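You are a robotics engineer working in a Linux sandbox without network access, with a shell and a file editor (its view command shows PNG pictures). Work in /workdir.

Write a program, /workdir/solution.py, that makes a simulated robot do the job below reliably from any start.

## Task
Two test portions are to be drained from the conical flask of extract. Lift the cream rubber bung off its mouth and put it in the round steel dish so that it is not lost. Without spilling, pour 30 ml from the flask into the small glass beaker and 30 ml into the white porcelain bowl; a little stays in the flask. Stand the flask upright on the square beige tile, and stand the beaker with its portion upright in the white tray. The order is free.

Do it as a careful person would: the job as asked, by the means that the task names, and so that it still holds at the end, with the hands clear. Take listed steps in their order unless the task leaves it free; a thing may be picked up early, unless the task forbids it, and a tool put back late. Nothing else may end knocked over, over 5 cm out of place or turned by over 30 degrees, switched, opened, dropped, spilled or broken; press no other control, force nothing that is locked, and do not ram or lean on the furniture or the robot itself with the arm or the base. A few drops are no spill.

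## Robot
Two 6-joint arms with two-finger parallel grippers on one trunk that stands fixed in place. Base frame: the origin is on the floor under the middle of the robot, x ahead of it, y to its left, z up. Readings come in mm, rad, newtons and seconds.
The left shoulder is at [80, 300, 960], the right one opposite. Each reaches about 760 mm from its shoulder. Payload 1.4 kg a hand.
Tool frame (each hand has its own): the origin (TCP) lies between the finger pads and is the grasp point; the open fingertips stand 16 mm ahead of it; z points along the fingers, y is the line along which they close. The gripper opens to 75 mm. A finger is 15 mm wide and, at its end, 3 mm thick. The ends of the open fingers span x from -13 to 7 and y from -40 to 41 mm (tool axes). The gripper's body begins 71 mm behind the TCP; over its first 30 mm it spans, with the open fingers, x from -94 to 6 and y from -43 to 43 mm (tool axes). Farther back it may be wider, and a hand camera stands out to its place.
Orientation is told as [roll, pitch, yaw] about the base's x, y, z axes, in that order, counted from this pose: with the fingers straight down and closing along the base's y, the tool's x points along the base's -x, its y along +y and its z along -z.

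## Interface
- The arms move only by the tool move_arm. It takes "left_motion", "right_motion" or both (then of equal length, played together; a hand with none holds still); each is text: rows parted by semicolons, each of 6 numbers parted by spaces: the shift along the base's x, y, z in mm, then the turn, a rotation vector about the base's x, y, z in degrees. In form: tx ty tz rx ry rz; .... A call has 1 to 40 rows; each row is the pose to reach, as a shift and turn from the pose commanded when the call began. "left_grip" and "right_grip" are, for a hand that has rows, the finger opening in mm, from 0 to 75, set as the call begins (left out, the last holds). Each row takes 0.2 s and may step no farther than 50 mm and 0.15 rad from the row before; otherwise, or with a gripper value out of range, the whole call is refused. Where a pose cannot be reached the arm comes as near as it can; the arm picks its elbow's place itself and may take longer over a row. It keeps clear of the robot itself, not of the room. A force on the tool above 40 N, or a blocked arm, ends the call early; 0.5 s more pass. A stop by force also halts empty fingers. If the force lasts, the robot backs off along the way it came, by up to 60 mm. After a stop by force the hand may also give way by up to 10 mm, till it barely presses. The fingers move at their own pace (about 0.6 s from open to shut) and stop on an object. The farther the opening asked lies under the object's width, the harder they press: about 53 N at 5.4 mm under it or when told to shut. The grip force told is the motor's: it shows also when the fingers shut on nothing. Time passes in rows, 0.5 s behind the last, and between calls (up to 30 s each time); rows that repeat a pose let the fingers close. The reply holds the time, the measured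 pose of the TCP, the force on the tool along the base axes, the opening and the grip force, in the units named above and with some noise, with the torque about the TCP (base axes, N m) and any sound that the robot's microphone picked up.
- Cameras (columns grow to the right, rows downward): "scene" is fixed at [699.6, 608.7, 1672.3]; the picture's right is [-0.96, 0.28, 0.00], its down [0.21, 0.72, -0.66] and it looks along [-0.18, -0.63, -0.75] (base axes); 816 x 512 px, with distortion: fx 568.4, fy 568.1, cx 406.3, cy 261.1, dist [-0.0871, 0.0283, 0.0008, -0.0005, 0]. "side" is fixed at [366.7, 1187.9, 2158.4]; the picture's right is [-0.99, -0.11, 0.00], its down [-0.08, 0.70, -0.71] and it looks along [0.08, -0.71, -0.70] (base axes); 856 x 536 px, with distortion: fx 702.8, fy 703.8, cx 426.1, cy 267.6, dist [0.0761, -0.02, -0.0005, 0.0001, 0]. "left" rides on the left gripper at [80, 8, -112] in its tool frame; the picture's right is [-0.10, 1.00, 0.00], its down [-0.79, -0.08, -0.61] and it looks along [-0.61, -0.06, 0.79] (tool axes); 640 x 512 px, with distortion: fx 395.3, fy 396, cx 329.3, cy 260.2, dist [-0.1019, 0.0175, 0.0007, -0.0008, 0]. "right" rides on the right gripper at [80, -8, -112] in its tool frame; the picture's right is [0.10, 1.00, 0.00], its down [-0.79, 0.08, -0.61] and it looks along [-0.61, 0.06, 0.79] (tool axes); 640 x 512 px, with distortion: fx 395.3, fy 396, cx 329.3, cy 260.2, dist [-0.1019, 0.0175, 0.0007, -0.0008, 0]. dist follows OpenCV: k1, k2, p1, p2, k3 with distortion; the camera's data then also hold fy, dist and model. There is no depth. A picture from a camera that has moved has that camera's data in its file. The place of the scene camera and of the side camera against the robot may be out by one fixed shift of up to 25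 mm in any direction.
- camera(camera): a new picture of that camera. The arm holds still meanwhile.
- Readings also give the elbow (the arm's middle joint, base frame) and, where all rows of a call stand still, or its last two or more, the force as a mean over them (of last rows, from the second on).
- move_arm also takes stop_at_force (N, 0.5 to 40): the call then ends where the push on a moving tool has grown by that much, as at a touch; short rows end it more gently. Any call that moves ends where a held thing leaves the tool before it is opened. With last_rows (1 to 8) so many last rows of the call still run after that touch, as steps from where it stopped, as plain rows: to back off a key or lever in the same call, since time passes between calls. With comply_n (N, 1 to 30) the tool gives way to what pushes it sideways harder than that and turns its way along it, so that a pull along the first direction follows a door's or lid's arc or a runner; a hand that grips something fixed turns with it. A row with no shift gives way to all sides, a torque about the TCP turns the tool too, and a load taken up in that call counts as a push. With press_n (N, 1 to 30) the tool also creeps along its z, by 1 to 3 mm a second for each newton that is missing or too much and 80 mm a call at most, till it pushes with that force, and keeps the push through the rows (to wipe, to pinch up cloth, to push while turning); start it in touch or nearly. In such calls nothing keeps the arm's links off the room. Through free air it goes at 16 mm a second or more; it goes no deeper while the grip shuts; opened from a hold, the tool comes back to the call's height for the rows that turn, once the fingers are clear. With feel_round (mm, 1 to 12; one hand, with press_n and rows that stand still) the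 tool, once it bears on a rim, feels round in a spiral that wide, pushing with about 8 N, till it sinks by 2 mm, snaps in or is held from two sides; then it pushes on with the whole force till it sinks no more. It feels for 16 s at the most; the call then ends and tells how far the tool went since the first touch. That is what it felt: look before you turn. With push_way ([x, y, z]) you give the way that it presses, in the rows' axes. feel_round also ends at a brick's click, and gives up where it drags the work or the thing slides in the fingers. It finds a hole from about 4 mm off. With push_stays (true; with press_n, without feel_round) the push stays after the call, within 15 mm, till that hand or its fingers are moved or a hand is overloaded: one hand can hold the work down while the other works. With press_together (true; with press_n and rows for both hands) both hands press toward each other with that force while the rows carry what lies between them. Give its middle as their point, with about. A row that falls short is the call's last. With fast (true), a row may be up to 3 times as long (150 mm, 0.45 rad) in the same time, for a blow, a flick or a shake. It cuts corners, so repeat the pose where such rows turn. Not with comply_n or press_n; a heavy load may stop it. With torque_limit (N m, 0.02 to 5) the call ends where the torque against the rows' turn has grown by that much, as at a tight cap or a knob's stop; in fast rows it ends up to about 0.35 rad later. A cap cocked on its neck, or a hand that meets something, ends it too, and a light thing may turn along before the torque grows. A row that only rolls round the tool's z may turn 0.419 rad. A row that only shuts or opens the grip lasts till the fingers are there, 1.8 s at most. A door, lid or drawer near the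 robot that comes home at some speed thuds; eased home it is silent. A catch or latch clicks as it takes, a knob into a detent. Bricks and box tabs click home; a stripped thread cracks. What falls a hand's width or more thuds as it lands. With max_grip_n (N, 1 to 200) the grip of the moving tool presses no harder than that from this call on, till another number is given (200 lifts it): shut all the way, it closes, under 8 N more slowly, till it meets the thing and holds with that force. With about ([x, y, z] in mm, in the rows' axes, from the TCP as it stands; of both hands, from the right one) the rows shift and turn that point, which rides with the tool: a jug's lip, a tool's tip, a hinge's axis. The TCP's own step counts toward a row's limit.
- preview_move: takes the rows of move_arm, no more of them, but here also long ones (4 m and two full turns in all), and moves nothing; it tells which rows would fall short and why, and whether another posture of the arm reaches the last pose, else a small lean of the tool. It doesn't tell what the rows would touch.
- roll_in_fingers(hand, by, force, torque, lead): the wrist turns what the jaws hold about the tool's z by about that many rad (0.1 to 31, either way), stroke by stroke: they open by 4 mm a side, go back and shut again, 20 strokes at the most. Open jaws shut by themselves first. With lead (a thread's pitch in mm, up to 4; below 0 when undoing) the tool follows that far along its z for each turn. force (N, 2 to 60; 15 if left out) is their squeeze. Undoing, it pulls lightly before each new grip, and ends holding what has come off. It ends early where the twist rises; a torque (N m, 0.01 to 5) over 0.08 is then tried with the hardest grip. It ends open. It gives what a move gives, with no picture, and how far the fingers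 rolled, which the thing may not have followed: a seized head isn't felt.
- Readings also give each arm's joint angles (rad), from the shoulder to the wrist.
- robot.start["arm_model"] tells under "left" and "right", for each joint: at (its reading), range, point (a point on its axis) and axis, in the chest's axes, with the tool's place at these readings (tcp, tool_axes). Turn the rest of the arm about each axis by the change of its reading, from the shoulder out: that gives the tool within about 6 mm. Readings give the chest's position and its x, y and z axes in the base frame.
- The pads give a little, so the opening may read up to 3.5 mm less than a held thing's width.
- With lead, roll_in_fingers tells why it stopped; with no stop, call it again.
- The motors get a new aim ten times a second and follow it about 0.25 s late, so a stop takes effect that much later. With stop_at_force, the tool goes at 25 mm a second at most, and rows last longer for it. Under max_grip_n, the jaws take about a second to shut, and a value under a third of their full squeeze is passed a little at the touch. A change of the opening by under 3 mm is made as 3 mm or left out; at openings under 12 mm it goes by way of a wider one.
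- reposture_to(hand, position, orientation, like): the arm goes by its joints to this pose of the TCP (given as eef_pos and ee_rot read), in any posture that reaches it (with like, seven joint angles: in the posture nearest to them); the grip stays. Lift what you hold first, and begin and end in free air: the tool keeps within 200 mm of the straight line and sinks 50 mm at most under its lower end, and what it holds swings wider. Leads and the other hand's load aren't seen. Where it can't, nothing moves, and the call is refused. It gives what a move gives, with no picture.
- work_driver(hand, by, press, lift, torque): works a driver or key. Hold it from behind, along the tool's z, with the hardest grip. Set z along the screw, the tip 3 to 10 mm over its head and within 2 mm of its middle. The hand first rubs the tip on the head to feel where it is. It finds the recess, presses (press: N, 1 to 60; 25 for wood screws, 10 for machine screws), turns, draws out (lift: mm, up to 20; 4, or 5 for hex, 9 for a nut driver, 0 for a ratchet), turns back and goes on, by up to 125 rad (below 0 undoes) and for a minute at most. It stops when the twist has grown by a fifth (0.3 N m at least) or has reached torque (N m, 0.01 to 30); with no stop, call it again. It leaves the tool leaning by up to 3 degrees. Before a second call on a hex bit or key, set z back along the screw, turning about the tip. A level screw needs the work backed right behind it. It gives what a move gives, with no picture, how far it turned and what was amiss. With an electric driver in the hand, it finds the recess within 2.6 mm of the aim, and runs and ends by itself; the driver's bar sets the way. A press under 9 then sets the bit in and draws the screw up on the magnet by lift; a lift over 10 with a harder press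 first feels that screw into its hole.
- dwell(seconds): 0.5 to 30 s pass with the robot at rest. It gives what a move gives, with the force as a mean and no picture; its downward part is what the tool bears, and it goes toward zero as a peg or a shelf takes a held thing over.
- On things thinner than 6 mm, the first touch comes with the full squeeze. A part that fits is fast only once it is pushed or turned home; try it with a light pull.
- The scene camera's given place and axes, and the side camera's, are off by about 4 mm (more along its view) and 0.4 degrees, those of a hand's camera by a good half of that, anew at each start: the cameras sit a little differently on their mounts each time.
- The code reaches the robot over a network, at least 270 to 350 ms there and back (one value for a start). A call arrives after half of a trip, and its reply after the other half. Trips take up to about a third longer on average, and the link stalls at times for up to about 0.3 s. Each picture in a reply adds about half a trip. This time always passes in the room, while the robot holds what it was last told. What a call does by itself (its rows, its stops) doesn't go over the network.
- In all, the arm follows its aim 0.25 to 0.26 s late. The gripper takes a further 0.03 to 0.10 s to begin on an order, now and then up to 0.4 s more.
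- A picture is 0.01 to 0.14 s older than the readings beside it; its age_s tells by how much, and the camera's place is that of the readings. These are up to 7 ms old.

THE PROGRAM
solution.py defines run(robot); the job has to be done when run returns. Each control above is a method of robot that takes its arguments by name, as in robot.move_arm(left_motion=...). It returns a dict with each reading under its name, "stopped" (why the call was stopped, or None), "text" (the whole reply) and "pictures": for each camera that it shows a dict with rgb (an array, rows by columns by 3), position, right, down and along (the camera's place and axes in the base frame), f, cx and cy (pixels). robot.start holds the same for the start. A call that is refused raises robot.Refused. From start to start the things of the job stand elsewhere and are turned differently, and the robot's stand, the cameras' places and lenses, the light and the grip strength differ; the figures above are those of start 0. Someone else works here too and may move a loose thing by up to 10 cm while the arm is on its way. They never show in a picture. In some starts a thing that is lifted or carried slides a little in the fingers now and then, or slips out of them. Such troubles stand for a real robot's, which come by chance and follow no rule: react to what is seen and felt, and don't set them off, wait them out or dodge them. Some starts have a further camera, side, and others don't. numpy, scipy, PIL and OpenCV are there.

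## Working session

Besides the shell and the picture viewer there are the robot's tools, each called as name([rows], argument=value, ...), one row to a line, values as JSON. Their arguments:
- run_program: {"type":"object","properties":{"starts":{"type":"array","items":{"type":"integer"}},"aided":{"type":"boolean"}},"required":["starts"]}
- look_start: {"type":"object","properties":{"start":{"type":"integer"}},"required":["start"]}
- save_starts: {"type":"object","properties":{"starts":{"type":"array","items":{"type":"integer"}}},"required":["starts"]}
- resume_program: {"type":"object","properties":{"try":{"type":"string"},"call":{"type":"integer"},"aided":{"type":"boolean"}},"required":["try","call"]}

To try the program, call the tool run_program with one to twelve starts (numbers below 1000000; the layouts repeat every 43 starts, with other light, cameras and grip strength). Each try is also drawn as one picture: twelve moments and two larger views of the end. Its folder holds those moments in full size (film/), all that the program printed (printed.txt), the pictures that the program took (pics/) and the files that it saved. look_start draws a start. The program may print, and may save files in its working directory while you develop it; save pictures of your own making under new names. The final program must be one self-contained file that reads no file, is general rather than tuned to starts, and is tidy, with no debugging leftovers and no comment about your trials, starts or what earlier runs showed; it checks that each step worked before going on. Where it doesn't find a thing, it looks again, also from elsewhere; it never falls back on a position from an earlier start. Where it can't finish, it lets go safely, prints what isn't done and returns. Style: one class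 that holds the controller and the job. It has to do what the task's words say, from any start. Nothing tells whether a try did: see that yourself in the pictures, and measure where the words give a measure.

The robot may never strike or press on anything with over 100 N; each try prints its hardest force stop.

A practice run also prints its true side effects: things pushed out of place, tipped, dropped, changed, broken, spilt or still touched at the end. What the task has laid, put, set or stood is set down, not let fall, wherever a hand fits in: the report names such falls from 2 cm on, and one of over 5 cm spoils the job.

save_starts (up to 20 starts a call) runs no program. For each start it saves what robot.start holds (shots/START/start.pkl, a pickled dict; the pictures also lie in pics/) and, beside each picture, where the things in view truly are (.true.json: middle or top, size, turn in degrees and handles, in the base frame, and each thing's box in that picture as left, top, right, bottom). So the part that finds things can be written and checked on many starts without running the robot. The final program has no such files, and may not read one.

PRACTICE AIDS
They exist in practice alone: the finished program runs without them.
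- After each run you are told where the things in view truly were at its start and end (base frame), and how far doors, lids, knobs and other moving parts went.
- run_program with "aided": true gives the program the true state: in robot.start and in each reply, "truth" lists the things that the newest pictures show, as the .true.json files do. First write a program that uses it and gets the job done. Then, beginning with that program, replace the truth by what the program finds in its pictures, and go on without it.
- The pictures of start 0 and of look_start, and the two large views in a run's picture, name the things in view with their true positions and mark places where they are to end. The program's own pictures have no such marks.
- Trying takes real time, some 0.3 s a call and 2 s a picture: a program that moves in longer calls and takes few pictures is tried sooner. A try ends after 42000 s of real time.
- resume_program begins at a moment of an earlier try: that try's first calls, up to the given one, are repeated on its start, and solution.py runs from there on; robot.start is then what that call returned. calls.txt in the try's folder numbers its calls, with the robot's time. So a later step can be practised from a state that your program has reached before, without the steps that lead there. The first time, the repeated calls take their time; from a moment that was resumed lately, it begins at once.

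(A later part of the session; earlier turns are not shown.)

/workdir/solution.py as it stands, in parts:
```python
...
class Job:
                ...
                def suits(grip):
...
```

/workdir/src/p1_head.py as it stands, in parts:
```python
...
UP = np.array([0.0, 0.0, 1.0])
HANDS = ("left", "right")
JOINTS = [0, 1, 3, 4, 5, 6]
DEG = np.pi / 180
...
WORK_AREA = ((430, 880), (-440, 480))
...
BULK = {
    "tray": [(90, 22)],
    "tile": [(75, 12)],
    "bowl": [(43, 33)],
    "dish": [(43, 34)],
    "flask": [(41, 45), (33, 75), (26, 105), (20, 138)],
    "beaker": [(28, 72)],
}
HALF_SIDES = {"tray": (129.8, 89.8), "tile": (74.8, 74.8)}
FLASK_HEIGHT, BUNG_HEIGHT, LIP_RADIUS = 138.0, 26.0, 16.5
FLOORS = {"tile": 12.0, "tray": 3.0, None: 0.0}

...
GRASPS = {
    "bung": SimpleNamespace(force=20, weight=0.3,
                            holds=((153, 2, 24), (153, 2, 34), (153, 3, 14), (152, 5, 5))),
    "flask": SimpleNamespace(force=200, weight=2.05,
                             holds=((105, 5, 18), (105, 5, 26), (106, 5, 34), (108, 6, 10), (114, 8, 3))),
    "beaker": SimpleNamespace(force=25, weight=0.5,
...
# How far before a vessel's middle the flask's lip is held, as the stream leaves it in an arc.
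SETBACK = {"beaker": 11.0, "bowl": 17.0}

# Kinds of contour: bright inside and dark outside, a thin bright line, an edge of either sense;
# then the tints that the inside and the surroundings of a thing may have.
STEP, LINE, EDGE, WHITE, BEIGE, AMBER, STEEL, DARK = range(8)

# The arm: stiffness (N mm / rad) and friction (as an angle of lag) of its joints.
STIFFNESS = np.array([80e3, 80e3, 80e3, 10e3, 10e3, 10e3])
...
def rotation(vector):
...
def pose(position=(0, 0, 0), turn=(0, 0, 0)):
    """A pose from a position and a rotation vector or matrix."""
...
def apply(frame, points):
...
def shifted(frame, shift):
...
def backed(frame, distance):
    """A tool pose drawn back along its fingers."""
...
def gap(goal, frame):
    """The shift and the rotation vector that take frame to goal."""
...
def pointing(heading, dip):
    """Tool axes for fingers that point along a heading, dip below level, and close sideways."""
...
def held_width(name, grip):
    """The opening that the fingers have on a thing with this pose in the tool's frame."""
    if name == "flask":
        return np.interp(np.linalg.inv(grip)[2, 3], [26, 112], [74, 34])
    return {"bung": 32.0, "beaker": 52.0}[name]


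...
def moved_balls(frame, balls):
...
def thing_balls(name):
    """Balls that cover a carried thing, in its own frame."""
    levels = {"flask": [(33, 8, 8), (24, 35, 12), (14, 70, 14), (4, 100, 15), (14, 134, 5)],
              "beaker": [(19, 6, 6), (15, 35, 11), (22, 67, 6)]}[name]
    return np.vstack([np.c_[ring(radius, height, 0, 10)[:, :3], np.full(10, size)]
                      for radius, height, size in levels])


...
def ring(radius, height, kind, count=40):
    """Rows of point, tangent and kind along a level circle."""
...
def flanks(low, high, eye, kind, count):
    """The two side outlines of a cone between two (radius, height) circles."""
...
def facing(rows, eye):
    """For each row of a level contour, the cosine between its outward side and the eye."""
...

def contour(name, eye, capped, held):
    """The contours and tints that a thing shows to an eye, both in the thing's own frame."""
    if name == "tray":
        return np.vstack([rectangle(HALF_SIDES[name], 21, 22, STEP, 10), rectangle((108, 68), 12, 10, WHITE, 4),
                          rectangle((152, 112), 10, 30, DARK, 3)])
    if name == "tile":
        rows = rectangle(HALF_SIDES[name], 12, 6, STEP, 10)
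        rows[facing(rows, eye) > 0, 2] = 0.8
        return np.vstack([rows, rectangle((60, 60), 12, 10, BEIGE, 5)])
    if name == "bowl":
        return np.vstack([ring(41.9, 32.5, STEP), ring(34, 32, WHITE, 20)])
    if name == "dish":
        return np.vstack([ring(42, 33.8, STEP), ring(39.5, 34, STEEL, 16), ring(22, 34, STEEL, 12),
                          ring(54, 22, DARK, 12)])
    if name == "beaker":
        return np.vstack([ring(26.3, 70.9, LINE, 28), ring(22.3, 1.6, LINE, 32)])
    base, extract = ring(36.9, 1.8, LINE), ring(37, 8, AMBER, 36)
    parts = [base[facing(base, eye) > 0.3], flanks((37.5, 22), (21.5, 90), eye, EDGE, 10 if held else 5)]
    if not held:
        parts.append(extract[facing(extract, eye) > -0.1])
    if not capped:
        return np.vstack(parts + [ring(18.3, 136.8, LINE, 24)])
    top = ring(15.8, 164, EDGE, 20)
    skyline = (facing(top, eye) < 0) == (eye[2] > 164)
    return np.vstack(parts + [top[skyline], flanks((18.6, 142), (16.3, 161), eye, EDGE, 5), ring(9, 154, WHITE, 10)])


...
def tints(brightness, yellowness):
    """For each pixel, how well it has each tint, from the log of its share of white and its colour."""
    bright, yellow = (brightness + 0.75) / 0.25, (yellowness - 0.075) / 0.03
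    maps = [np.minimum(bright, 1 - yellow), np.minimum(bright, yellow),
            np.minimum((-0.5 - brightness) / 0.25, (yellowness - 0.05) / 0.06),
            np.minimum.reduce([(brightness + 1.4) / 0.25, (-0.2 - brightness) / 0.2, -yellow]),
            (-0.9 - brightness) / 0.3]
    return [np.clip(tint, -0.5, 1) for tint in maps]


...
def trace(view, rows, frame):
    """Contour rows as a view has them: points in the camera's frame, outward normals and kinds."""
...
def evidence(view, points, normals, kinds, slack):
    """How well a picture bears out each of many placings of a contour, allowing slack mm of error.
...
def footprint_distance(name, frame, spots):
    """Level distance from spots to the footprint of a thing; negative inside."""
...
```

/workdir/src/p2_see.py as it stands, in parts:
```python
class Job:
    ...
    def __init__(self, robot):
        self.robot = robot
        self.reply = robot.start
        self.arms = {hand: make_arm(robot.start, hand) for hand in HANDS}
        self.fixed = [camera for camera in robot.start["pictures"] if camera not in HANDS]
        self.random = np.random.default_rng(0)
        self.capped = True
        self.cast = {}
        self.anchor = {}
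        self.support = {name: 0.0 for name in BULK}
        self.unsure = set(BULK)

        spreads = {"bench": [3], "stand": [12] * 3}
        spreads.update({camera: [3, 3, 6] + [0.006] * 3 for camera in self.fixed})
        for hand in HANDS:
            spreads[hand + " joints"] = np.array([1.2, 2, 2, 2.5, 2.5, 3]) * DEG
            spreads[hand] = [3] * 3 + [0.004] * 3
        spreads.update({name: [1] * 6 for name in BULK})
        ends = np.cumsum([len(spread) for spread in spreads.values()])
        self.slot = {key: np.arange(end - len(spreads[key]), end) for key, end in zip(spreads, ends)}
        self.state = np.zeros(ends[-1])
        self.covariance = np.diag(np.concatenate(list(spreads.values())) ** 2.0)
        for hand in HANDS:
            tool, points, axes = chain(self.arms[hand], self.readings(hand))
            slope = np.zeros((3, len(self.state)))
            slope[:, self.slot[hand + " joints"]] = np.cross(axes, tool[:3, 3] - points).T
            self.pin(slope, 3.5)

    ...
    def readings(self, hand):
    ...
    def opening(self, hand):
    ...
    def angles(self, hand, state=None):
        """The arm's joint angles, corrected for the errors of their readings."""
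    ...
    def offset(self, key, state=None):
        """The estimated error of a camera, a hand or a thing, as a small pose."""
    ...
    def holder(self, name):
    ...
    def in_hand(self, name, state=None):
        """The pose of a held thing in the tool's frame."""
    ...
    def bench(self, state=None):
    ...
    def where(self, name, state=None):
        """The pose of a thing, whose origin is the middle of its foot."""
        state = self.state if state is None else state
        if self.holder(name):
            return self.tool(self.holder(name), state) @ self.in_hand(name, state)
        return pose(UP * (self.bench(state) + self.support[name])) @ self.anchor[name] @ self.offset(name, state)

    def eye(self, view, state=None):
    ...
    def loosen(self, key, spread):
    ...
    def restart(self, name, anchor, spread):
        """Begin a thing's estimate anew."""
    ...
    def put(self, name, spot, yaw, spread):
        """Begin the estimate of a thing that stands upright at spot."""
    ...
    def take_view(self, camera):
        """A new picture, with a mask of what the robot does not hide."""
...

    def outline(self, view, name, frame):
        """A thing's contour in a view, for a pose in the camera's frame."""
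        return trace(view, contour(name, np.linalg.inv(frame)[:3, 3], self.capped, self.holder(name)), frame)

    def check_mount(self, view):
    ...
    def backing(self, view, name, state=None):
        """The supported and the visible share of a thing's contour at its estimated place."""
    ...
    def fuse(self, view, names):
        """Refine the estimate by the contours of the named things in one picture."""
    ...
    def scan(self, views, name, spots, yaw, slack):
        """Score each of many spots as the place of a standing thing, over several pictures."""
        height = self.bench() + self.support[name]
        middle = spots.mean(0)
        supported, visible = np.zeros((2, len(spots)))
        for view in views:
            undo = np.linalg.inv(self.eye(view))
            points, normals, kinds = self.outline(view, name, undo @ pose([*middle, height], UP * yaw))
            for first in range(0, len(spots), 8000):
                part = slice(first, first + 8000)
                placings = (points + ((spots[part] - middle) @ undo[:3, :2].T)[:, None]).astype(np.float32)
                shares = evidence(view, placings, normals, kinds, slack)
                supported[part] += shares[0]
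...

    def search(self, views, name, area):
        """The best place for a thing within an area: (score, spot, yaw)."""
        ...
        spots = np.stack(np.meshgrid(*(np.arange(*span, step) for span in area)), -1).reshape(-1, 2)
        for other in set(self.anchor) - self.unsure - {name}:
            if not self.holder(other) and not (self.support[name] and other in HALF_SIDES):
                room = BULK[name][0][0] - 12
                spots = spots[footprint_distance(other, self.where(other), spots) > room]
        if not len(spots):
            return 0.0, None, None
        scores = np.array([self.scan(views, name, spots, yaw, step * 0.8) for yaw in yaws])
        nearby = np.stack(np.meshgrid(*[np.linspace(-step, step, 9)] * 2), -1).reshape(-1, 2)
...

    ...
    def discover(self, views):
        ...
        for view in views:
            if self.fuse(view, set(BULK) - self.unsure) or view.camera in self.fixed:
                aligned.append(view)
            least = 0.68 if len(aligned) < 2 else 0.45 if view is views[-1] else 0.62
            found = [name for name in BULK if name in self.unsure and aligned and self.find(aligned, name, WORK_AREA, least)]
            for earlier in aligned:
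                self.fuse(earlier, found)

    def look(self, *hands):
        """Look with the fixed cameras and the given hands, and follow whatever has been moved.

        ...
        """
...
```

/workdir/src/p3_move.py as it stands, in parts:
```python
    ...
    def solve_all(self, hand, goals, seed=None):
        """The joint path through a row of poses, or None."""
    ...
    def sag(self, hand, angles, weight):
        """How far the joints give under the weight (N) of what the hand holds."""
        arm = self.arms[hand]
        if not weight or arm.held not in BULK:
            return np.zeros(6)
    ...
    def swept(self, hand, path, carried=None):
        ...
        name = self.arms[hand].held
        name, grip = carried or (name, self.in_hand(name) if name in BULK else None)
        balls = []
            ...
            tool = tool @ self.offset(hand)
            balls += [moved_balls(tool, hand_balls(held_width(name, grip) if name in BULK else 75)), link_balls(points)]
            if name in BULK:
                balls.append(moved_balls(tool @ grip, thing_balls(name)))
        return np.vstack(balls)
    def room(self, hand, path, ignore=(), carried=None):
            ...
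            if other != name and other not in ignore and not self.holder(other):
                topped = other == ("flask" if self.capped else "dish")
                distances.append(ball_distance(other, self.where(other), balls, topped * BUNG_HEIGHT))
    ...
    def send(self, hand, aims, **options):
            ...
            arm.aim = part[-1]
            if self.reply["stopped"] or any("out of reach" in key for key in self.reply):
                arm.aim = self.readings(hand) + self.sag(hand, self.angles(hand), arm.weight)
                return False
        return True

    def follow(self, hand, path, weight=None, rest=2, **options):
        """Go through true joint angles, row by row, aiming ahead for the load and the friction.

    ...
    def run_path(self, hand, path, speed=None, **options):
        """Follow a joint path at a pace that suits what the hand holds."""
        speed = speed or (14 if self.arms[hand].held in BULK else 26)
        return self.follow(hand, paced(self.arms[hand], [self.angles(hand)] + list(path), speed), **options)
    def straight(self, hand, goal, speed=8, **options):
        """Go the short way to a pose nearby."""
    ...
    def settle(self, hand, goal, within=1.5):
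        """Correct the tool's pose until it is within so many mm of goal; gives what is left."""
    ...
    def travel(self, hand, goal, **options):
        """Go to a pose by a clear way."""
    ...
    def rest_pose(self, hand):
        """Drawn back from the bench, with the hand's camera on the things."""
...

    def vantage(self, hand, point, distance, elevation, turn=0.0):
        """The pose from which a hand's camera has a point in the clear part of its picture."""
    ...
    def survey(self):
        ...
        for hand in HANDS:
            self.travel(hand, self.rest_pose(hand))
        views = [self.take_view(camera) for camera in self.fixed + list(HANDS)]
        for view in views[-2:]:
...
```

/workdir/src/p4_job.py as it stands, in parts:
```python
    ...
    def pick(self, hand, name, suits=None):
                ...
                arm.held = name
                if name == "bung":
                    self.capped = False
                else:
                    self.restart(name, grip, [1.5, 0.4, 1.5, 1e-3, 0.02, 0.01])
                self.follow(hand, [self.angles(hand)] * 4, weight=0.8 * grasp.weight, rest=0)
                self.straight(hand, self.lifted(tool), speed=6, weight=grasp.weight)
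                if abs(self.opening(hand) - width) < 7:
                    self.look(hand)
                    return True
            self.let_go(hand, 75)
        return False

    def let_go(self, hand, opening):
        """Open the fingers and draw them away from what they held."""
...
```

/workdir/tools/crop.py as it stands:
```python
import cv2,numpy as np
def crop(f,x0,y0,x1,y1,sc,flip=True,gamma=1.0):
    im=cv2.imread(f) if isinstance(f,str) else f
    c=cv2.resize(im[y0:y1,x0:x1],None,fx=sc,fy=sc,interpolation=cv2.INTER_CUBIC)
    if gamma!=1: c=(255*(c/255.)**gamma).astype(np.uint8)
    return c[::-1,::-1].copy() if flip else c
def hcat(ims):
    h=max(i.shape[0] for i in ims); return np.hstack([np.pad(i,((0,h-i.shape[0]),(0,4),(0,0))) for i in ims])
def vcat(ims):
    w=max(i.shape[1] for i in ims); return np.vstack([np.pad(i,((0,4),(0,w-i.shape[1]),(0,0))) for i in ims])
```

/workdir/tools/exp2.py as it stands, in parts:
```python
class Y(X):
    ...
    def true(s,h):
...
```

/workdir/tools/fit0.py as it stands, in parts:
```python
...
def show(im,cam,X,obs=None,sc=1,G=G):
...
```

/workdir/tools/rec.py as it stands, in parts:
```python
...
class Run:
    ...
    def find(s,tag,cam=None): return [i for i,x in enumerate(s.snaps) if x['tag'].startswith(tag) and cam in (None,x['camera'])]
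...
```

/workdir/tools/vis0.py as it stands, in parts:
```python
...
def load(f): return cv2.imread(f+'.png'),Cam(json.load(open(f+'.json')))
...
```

View /workdir/view/a.png

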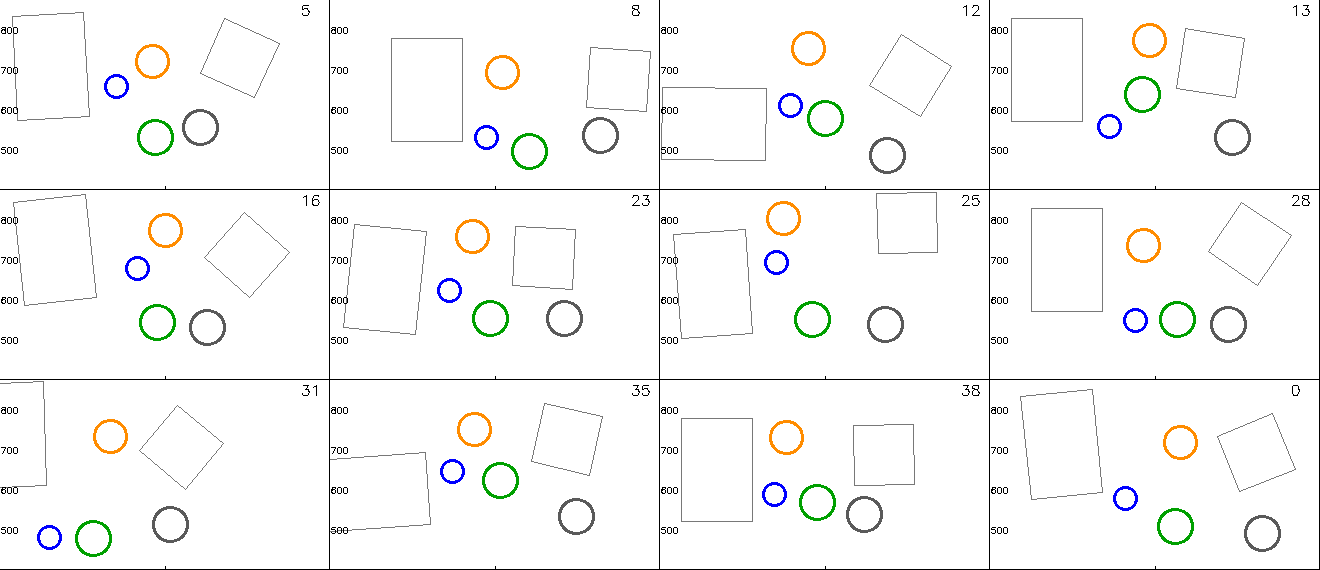

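```bash
cd /workdir; cp -r src /tmp/src_old; python - <<'E'
def sub(s,a,b,n=1):
    assert s.count(a)>=1,a
    assert n is None or s.count(a)==n,(a,s.count(a))
    return s.replace(a,b)
p='src/p1_head.py'; s=open(p).read()
s=sub(s,'''    "beaker": [(28, 72)],
}
HALF''','''    "beaker": [(28, 72)],
    "bung": [(20, 26)],
}
STANDING = ("tray", "tile", "bowl", "dish", "flask", "beaker")
HALF''')
s=sub(s,'''FLOORS = {"tile": 12.0, "tray": 3.0, None: 0.0}''','''# How high over the bench a thing stands on each support.
FLOORS = {None: 0.0, "tile": 12.0, "tray": 3.0, "dish": 2.0, "flask": FLASK_HEIGHT}''')
s=sub(s,'''holds=((153, 2, 24), (153, 2, 34), (153, 3, 14), (152, 5, 5))),''','''holds=((15, 2, 24), (15, 2, 34), (15, 3, 14), (14, 5, 5), (25, 0, 72), (25, 0, 55))),''')
s=sub(s,'''holds=((105, 5, 18), (105, 5, 26), (106, 5, 34), (108, 6, 10), (114, 8, 3))),''','''holds=((108, 5, 18), (108, 5, 26), (108, 5, 34), (109, 6, 10), (116, 8, 3))),''')
s=sub(s,'''SETBACK = {"beaker": 11.0, "bowl": 17.0}
''','''SETBACK = {"beaker": 11.0, "bowl": 17.0}
# The tilts of the flask before which nothing runs out and at which it is empty, and what runs out
# per radian in between (ml).
FIRST_TILT, LAST_TILT, YIELD = 89.5 * DEG, 106 * DEG, 5.0 / DEG
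# How much lower the gauge reads (ml) while the extract is still astir.
ASTIR = {"beaker": 0.0, "bowl": 3.0}
''')
s=sub(s,"STEP, LINE, EDGE, WHITE, BEIGE, AMBER, STEEL, DARK = range(8)","STEP, LINE, EDGE, WHITE, BEIGE, AMBER, YELLOW, STEEL, DARK = range(9)")
s=sub(s,"[26, 112], [74, 34])","[26, 102], [74, 37.5])")
s=sub(s,'''              "beaker": [(19, 6, 6), (15, 35, 11), (22, 67, 6)]}[name]''','''              "beaker": [(19, 6, 6), (15, 35, 11), (22, 67, 6)], "bung": [(14, 5, 5), (11, 21, 5)]}[name]''')
s=sub(s,'''def contour(name, eye, capped, held):''','''def contour(name, eye, capped, filled):''')
s=sub(s,'''    if name == "beaker":
        return np.vstack([ring(26.3, 70.9, LINE, 28), ring(22.3, 1.6, LINE, 32)])
    base, extract = ring(36.9, 1.8, LINE), ring(37, 8, AMBER, 36)
    parts = [base[facing(base, eye) > 0.3], flanks((37.5, 22), (21.5, 90), eye, EDGE, 10 if held else 5)]
    if not held:
        parts.append(extract[facing(extract, eye) > -0.1])
''','''    if name == "bung":
        return np.vstack([ring(15.8, BUNG_HEIGHT, STEP, 24), ring(8, BUNG_HEIGHT, WHITE, 10)])
    if name == "beaker":
        rim, base, extract = ring(26.3, 70.9, LINE, 28), ring(22.3, 1.6, LINE, 32), ring(24, 8, YELLOW, 28)
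        if not filled:
            return np.vstack([rim, base])
        return np.vstack([rim, base[facing(base, eye) > 0.3], extract[facing(extract, eye) > 0.6],
                          flanks((25, 10), (25, 62), eye, EDGE, 7)])
    base, extract = ring(36.9, 1.8, LINE), ring(37, 8, AMBER, 36)
    parts = [base[facing(base, eye) > 0.3], flanks((37.5, 22), (21.5, 90), eye, EDGE, 5 if filled else 10)]
    if filled:
        parts.append(extract[facing(extract, eye) > -0.1])
''')
s=sub(s,'''(yellowness - 0.05) / 0.06),
''','''(yellowness - 0.05) / 0.06), (yellowness - 0.03) / 0.05,
''')
open(p,'w').write(s)

p='src/p2_see.py'; s=open(p).read()
s=sub(s,'''        self.support = {name: 0.0 for name in BULK}
        self.unsure = set(BULK)
''','''        self.support = dict.fromkeys(BULK)
        self.unsure = set(STANDING)
        self.portions = dict.fromkeys(("bowl", "beaker"), 0.0)
        self.brink = FIRST_TILT
''')
s=sub(s,'''        return pose(UP * (self.bench(state) + self.support[name])) @ self.anchor[name] @ self.offset(name, state)''','''        height = self.bench(state) + FLOORS[self.support[name]]
        return pose(UP * height) @ self.anchor[name] @ self.offset(name, state)''')
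s=sub(s,'''    def outline(self, view, name, frame):
        """A thing's contour in a view, for a pose in the camera's frame."""
        return trace(view, contour(name, np.linalg.inv(frame)[:3, 3], self.capped, self.holder(name)), frame)
''','''    def looks(self, name, frame):
        """The contour that a thing now has, for a pose in a camera's frame."""
        if name == "flask":
            filled = not (self.holder(name) or self.support[name] or any(self.portions.values()))
        else:
            filled = self.portions.get(name, 0) > 8
        return contour(name, np.linalg.inv(frame)[:3, 3], self.capped, filled)

    def outline(self, view, name, frame):
        return trace(view, self.looks(name, frame), frame)
''')
s=sub(s,"height = self.bench() + self.support[name]","height = self.bench() + FLOORS[self.support[name]]")
s=sub(s,'''        for other in set(self.anchor) - self.unsure - {name}:
            if not self.holder(other) and not (self.support[name] and other in HALF_SIDES):
                room = BULK[name][0][0] - 12
                spots = spots[footprint_distance(other, self.where(other), spots) > room]
''','''        for other in set(self.anchor) - self.unsure - {name}:
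            distances = footprint_distance(other, self.where(other), spots)
            if other == self.support[name]:
                spots = spots[distances < -12]
            elif not self.holder(other) and self.support[other] != name and not self.support[name]:
                spots = spots[distances > BULK[name][0][0] - 12]
''')
s=sub(s,"if self.fuse(view, set(BULK) - self.unsure) or","if self.fuse(view, set(STANDING) - self.unsure) or")
s=sub(s,'''            found = [name for name in BULK if name in self.unsure and aligned and self.find(aligned, name, WORK_AREA, least)]
''','''            found = [name for name in STANDING
                     if name in self.unsure and aligned and self.find(aligned, name, WORK_AREA, least)]
''')
s=s[:s.index("    def look(self, *hands):")]+'''    def presence(self, views, name):
        """How far the pictures bear out a thing's estimated place, and how much of it they show."""
        supported, visible = sum(self.backing(view, name) for view in views)
        return supported / (visible + 0.15), visible

    def follow_slide(self, view, name):
        """Take in that a held thing has slid or turned in the fingers, where the hand's picture says so."""
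        to_camera = np.linalg.inv(view.nudge @ self.arms[view.camera].mount)
        slides = np.array([[ahead, 0, -down] for ahead in np.arange(-10, 11, 2.5) for down in np.arange(-6, 38, 1.5)])
        best, found = max(self.presence([view], name)[0] + 0.15, 0.35), None
        for turn in np.arange(-42, 43, 3) * DEG:
            grip = pose(turn=[0, turn, 0]) @ self.in_hand(name)
            frame = to_camera @ grip
            points, normals, kinds = self.outline(view, name, frame)
            supported, visible = evidence(view, points + (slides @ frame[:3, :3].T)[:, None], normals, kinds, 1.5)
            scores = supported / (visible + 0.15) - 0.15 * abs(turn) - 0.002 * np.abs(slides[:, 0])
            if scores.max() > best:
                best, found = scores.max(), grip @ pose(slides[scores.argmax()])
        if found is not None:
            self.restart(name, found, [3, 0.5, 2, 0.01, 0.04, 0.015])

    def look(self, *hands):
        """Look with the fixed cameras and the given hands, and follow whatever has moved; gives the views."""
        views = [self.take_view(camera) for camera in self.fixed + list(hands)]
        known = [name for name in self.anchor if name not in self.unsure]
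        standing = [name for name in known if not self.holder(name)]
        carried = [name for name in known if self.holder(name) and name != "bung"]
        for name in standing:
            self.loosen(name, [0.5, 0.5, 0, 0, 0, 0.002 * (name in HALF_SIDES)])
        for camera in self.fixed:
            self.loosen(camera, [0.3] * 3 + [3e-4] * 3)
        for name in carried:
            self.loosen(name, [1, 0.1, 1, 0, 0.015, 0.004])
            for view in views:
                if view.camera == self.holder(name):
                    self.follow_slide(view, name)
                    self.fuse(view, [name])
        for view in views:
            self.fuse(view, standing + [name for name in carried if view.camera != self.holder(name)])
        for name in standing:
            present, visible = self.presence(views, name)
            if visible > 0.4 and present < 0.55:
                area = [(centre - 125, centre + 125) for centre in self.where(name)[:2, 3]]
                if self.find(views, name, area, max(present + 0.15, 0.45)):
                    for view in views:
                        self.fuse(view, [name])
        return views
'''
open(p,'w').write(s)

p='src/p3_move.py'; s=open(p).read()
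s=sub(s,"if not weight or arm.held not in BULK:","if not weight or not arm.held:")
s=sub(s,"(name, self.in_hand(name) if name in BULK else None)","(name, name and self.in_hand(name))")
s=sub(s,"held_width(name, grip) if name in BULK else 75","held_width(name, grip) if name else 75")
s=sub(s,"            if name in BULK:\n","            if name:\n")
s=sub(s,'''topped = other == ("flask" if self.capped else "dish")''','''topped = other == "flask" and self.capped''')
s=sub(s,"14 if self.arms[hand].held in BULK else 26","14 if self.arms[hand].held else 26")
s=sub(s,'''                arm.aim = self.readings(hand) + self.sag(hand, self.angles(hand), arm.weight)
                return False
''','''                arm.aim = self.readings(hand) + self.sag(hand, self.angles(hand), arm.weight)
                if arm.held and self.opening(hand) < 15:
                    raise InterruptedError(f"the {arm.held} slipped out of the fingers")
                return False
''')
open(p,'w').write(s)
E
grep -n "held=None" src/p1_head.py; python - <<'E'
import json
t=json.load(open('/workdir/shots/0/pics/000_scene.true.json'))
import pickle
R=pickle.load(open('/workdir/runs/011_start18/rec.pkl','rb')) if False else None
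E
cd tools; python - <<'E'
from rec import *
R=Run('011_start18')
for c in R.calls:
    if c[0]=='camera': print({k:(v if k!='pictures' and k!='truth' else '..') for k,v in c[2].items()}); break
ts=[(c[0],c[2].get('t')) for c in R.calls[95:112]]; print(ts)
E
```

```text
159:        told_mount=mount, mount=mount, aim=np.array(model["at"], float)[JOINTS], held=None, weight=0.0)
{'stopped': None, 'text': 'taken', 'taken': '', 'truth': '..', 'pictures': '..'}
[('camera', None), ('camera', None), ('move_arm', 148.3), ('camera', None), ('camera', None), ('move_arm', 150.6), ('camera', None), ('camera', None), ('move_arm', 153.0), ('camera', None), ('camera', None), ('move_arm', 155.3), ('camera', None), ('camera', None), ('move_arm', 157.7), ('camera', None), ('camera', None)]
```

```bash
cd /workdir; python - <<'E'
def sub(s,a,b):
    assert s.count(a)==1,(a,s.count(a))
    return s.replace(a,b)
p='src/p1_head.py'; s=open(p).read()
s=sub(s,'''aim=np.array(model["at"], float)[JOINTS], held=None, weight=0.0)''','''aim=np.array(model["at"], float)[JOINTS],
        held=None, grip=None, origin=None, weight=0.0)''')
open(p,'w').write(s)
p='src/p3_move.py'; s=open(p).read()
s=sub(s,'''            if self.reply["stopped"] or any("out of reach" in key for key in self.reply):
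                arm.aim = self.readings(hand) + self.sag(hand, self.angles(hand), arm.weight)
                if arm.held and self.opening(hand) < 15:
                    raise InterruptedError(f"the {arm.held} slipped out of the fingers")
                return False
        return True
''','''            short = self.reply["stopped"] or any("out of reach" in key for key in self.reply)
            if short:
                arm.aim = self.readings(hand) + self.sag(hand, self.angles(hand), arm.weight)
            if arm.held and (self.opening(hand) < 15 or "left the tool" in str(self.reply["stopped"])):
                name = arm.held
                self.release(hand, None)
                self.unsure.add(name)
                raise InterruptedError(f"the {name} slipped out of the fingers")
            if short:
                return False
        return True

    def release(self, hand, support):
        """Take in that a hand's thing now stands on a support, right under where it was held."""
        arm = self.arms[hand]
        self.support[arm.held] = support
        self.put(arm.held, self.where(arm.held)[:3, 3], 0, 3)
        arm.held, arm.weight = None, 0.0
''')
s=sub(s,'''    def vantage(self''','''    def withdraw(self, hand):
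        return self.travel(hand, self.rest_pose(hand))

    def vantage(self''')
s=sub(s,'''            self.travel(hand, self.rest_pose(hand))
        views =''','''            self.withdraw(hand)
        views =''')
open(p,'w').write(s)
E
cat > src/p4_job.py <<'E'

    # ------------------------------------------------------------ picking and placing

    def spot(self, name):
        """The middle of a thing's foot."""
        if name == "bung" and self.capped:
            return self.spot("flask") + UP * FLASK_HEIGHT
        return self.where(name)[:3, 3]

    def seed(self, hand, point):
        """Joint angles from which to solve for a pose near a point."""
        return np.array([self.heading(hand, point), 0.9, 1.6, -0.3, np.pi / 2, 0.0])

    def clear_path(self, hand, goals, margin, ignore=(), carried=None):
        """Whether an arm reaches a row of poses and keeps a margin to all else, the other arm aside."""
        path = self.solve_all(hand, goals, self.seed(hand, goals[0][:3, 3]))
        return path is not None and self.room(hand, path, ("arm", *ignore), carried) >= margin

    def inspect(self, hand, name):
        """Look at a thing from close by, if the hand can get there."""
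        top = self.spot(name) + UP * BULK[name][-1][1]
        point = top - UP * 0.6 * (top[2] - self.bench())
        for distance, elevation in ((280, 38), (330, 30), (330, 48), (400, 30), (480, 25)):
            if self.travel(hand, self.vantage(hand, point, distance, elevation * DEG), margin=30):
                break
        return self.look(hand)

    def locate(self, hand, name):
        """Look for a thing that has left the hand, on whatever it may have come to stand; whether it is found."""
        places = {None: WORK_AREA}
        for support in ("dish", "flask", "tile") if name == "bung" else ("tile", "tray"):
            reach = 9 if support == "flask" else 1.7 * BULK[support][0][0]
            places[support] = [(centre - reach, centre + reach) for centre in self.spot(support)[:2]]
        self.unsure.add(name)
        views = self.inspect(hand, name)
        for least in (0.5, 0.36):
            expected, scores = self.support[name], {}
            for support, area in places.items():
                self.support[name] = support
                scores[support] = self.search(views, name, area)[0] + 0.1 * (support == expected)
            self.support[name] = max(scores, key=scores.get)
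            if self.find(views, name, places[self.support[name]], least):
                for view in views:
                    self.fuse(view, [name])
                return True
            self.support[name] = expected
            self.withdraw(hand)
            views = self.look(*HANDS)
        return False

    @staticmethod
    def grip_of(hold):
        """The pose that a thing has in the tool's frame when it is taken with this hold."""
        height, short, dip = hold
        return np.linalg.inv(backed(pose(UP * height, pointing(0, dip * DEG)), short))

    @staticmethod
    def standoff(goal):
        return shifted(backed(goal, 62), UP * 12)

    @staticmethod
    def lifted(goal):
        return shifted(backed(goal, 8), UP * 40)

    def grasp_pose(self, name, heading, hold):
        return pose(self.spot(name), UP * heading) @ np.linalg.inv(self.grip_of(hold))

    def plan_grasp(self, hand, name, suits=None, ignore=()):
        """A way (heading, hold) for a hand to take a thing, or None; suits tells which grips will do."""
        ignore = ["flask" if name == "bung" and self.capped else name, *ignore]
        verdicts = {}
        for margin in (14, 7):
            for turn in (0, -15, 15, -30, 30, -45, 45, -60, 60):
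                for hold in GRASPS[name].holds:
                    heading = self.heading(hand, self.spot(name)) + turn * DEG
                    goal = self.grasp_pose(name, heading, hold)
                    stops = [backed(goal, 7 - margin), backed(goal, 30), self.standoff(goal), self.lifted(goal)]
                    if verdicts.get(hold, True) and self.clear_path(hand, stops, margin, ignore):
                        verdicts[hold] = suits is None or suits(self.grip_of(hold))
                        if verdicts[hold]:
                            return heading, hold
        return None

    def reach_for(self, hand, name, suits):
        """Bring the open fingers round a thing, following it if it is moved meanwhile."""
        for _ in range(4):
            self.inspect(hand, name)
            way = self.plan_grasp(hand, name, suits)
            if way is None:
                return False
            planned = self.spot(name)
            if not self.travel(hand, self.standoff(self.grasp_pose(name, *way))):
                continue
            for distance in (20, 0, None):
                self.look(hand)
                if np.linalg.norm(self.spot(name) - planned) > 12:
                    break
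                goal = self.grasp_pose(name, *way)
                if distance is None:
                    if self.settle(hand, goal) < 5:
                        return True
                elif not self.straight(hand, backed(goal, distance)):
                    break
            self.straight(hand, self.standoff(self.tool(hand)))
        return False

    def pick(self, hand, name, suits=None):
        """Take a thing and lift it a little; suits tells which grips will do for what follows."""
        arm, grasp = self.arms[hand], GRASPS[name]
        if self.opening(hand) < 70:
            self.grip(hand, 75)
        if not self.reach_for(hand, name, suits):
            return False
        width = self.grip(hand, 0, grasp.force)
        tool, spot = self.tool(hand), self.spot(name)
        grip = np.linalg.inv(tool) @ pose(spot, UP * np.arctan2(tool[1, 2], tool[0, 2]))
        grip[1, 3] -= apply(grip, UP * np.linalg.inv(grip)[2, 3])[1]
        if abs(width - held_width(name, grip)) > 9:
            self.let_go(hand)
            raise InterruptedError(f"the fingers missed the {name}")
        arm.held, arm.grip, arm.origin = name, grip, (self.support[name], tool @ grip)
        self.capped = self.capped and name != "bung"
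        self.restart(name, grip, [1.5, 0.4, 1.5, 1e-3, 0.02, 0.01])
        self.follow(hand, [self.angles(hand)] * 4, weight=0.8 * grasp.weight, rest=0)
        self.straight(hand, self.lifted(tool), speed=6, weight=grasp.weight)
        self.look(hand)
        self.check_hold(hand)
        return True

    def check_hold(self, hand):
        """Break off the step if the held thing no longer sits in the fingers as it was taken."""
        arm = self.arms[hand]
        change = gap(np.linalg.inv(self.in_hand(arm.held)), np.linalg.inv(arm.grip))
        if np.linalg.norm(change[:3]) > 9 or np.linalg.norm(change[3:]) > 10 * DEG:
            raise InterruptedError(f"the {arm.held} slid in the fingers")

    def let_go(self, hand):
        """Open the fingers and draw them away from what they held."""
        self.grip(hand, 75)
        self.straight(hand, self.standoff(self.tool(hand)))

    def plan_stand(self, hand, name, grip, spots, ignore=()):
        """A pose on one of the spots in which a thing with this grip can be stood, or None."""
        for margin in (14, 7):
            for spot in spots:
                for turn in (0, -15, 15, -30, 30, -45, 45):
                    frame = pose(spot, UP * (self.heading(hand, spot) + turn * DEG))
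                    goal = frame @ np.linalg.inv(grip)
                    empty = [backed(goal, -4), self.standoff(goal)]
                    if (self.clear_path(hand, empty, margin, [name, *ignore], (None, None))
                            and self.clear_path(hand, [self.lifted(goal)], margin, ignore, (name, grip))):
                        return frame
        return None

    def spots_on(self, support, name):
        """Places for a thing well inside the tile or the tray, the middle first."""
        frame = self.where(support)
        slack = np.array(HALF_SIDES[support]) - BULK[name][0][0] - (14 if support == "tile" else 28)
        grid = [np.array([a, b]) * slack for a in (0, -0.5, 0.5, -1, 1) for b in (0, -0.5, 0.5, -1, 1)]
        return [apply(frame, np.r_[offset, FLOORS[support]]) for offset in sorted(grid, key=np.linalg.norm)]

    def lower(self, hand, support, frame):
        """Ease the held thing down into a pose on a support, and let go of it there."""
        name = self.arms[hand].held
        base = (lambda: self.where(support)) if support else (lambda: pose(UP * self.bench()))
        local = np.linalg.inv(base()) @ frame

        def goal(height):
            return shifted(base() @ local, UP * height) @ np.linalg.inv(self.in_hand(name))

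        self.straight(hand, goal(9), speed=6)
        self.look(hand)
        self.settle(hand, goal(5), within=2)
        self.straight(hand, goal(-3), speed=1.5, weight=0.0)
        if self.spot(name)[2] - frame[2, 3] > 12:
            return False
        self.release(hand, support)
        self.let_go(hand)
        return True

    def stand(self, hand, support, spots=None):
        """Stand the held thing upright on the tile or the tray, or else on one of some spots of the bench."""
        name = self.arms[hand].held
        for _ in range(4):
            frame = self.plan_stand(hand, name, self.in_hand(name), spots or self.spots_on(support, name))
            if frame is None:
                return False
            before = self.where(support) if support else np.eye(4)
            if self.travel(hand, self.lifted(frame @ np.linalg.inv(self.in_hand(name)))):
                self.look(*HANDS)
                moved = self.where(support) @ np.linalg.inv(before) @ frame if support else frame
                if np.linalg.norm(gap(moved, frame)[:3]) < 12 and self.lower(hand, support, moved):
                    return True
        return False

    def set_down(self, hand):
        """Put whatever a hand holds back where it was taken from, or else where it belongs."""
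        arm = self.arms[hand]
        if arm.held == "bung":
            return self.stow_bung(hand)
        support, frame = arm.origin
        if np.linalg.norm(self.spot(arm.held) - frame[:3, 3]) < 60 and self.lower(hand, support, frame):
            return True
        return (self.stand(hand, support, [frame[:3, 3]])
                or self.stand(hand, "tile" if arm.held == "flask" else "tray"))

    def stow_bung(self, hand):
        """Set the held bung down in the dish."""
        def goal(axes, height):
            balls = moved_balls(pose(turn=axes) @ self.in_hand("bung"), thing_balls("bung"))
            ahead = 4 * rotation(UP * np.arctan2(axes[1, 2], axes[0, 2]))[:, 0]
            return pose(self.spot("dish") + ahead + UP * (height - (balls[:, 2] - balls[:, 3]).min()), axes)

        for _ in range(4):
            self.inspect(hand, "dish")
            planned = self.spot("dish")
            ways = [pointing(self.heading(hand, planned) + turn * DEG, dip * DEG)
                    for turn in (0, -20, 20, -40, 40) for dip in (46, 54, 62, 72)]
            axes = next((axes for axes in ways if self.clear_path(
                hand, [goal(axes, 12), goal(axes, 60)], 9, ["dish"], (None, None))), None)
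            if axes is None or not self.travel(hand, goal(axes, 65)):
                continue
            self.look(hand)
            if np.linalg.norm(self.spot("dish") - planned) > 12:
                continue
            self.straight(hand, goal(axes, 26))
            self.look(hand)
            self.settle(hand, goal(axes, 16))
            self.straight(hand, goal(axes, 5), speed=2, weight=0.0)
            above = shifted(self.tool(hand), UP * 65)
            self.release(hand, "dish")
            self.grip(hand, 48)
            self.straight(hand, above)
            self.grip(hand, 75)
            return True
        return False

    def carry(self, hand, name, deliver, suits=None):
        """Pick a thing up and deliver it; if it slips, set it down or find it again. Whether it was delivered."""
        delivered = False
        for _ in range(2):
            try:
                if delivered is False:
                    delivered = None
                    delivered = (self.pick(hand, name, suits) and deliver()) or None
                if self.arms[hand].held and not self.set_down(hand):
                    raise RuntimeError(f"there is no way to set the {name} down")
                break
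            except InterruptedError as trouble:
                print(trouble)
                if not self.arms[hand].held and self.opening(hand) < 70:
                    self.let_go(hand)
        return bool(delivered)
E
```

```text
(no output)
```

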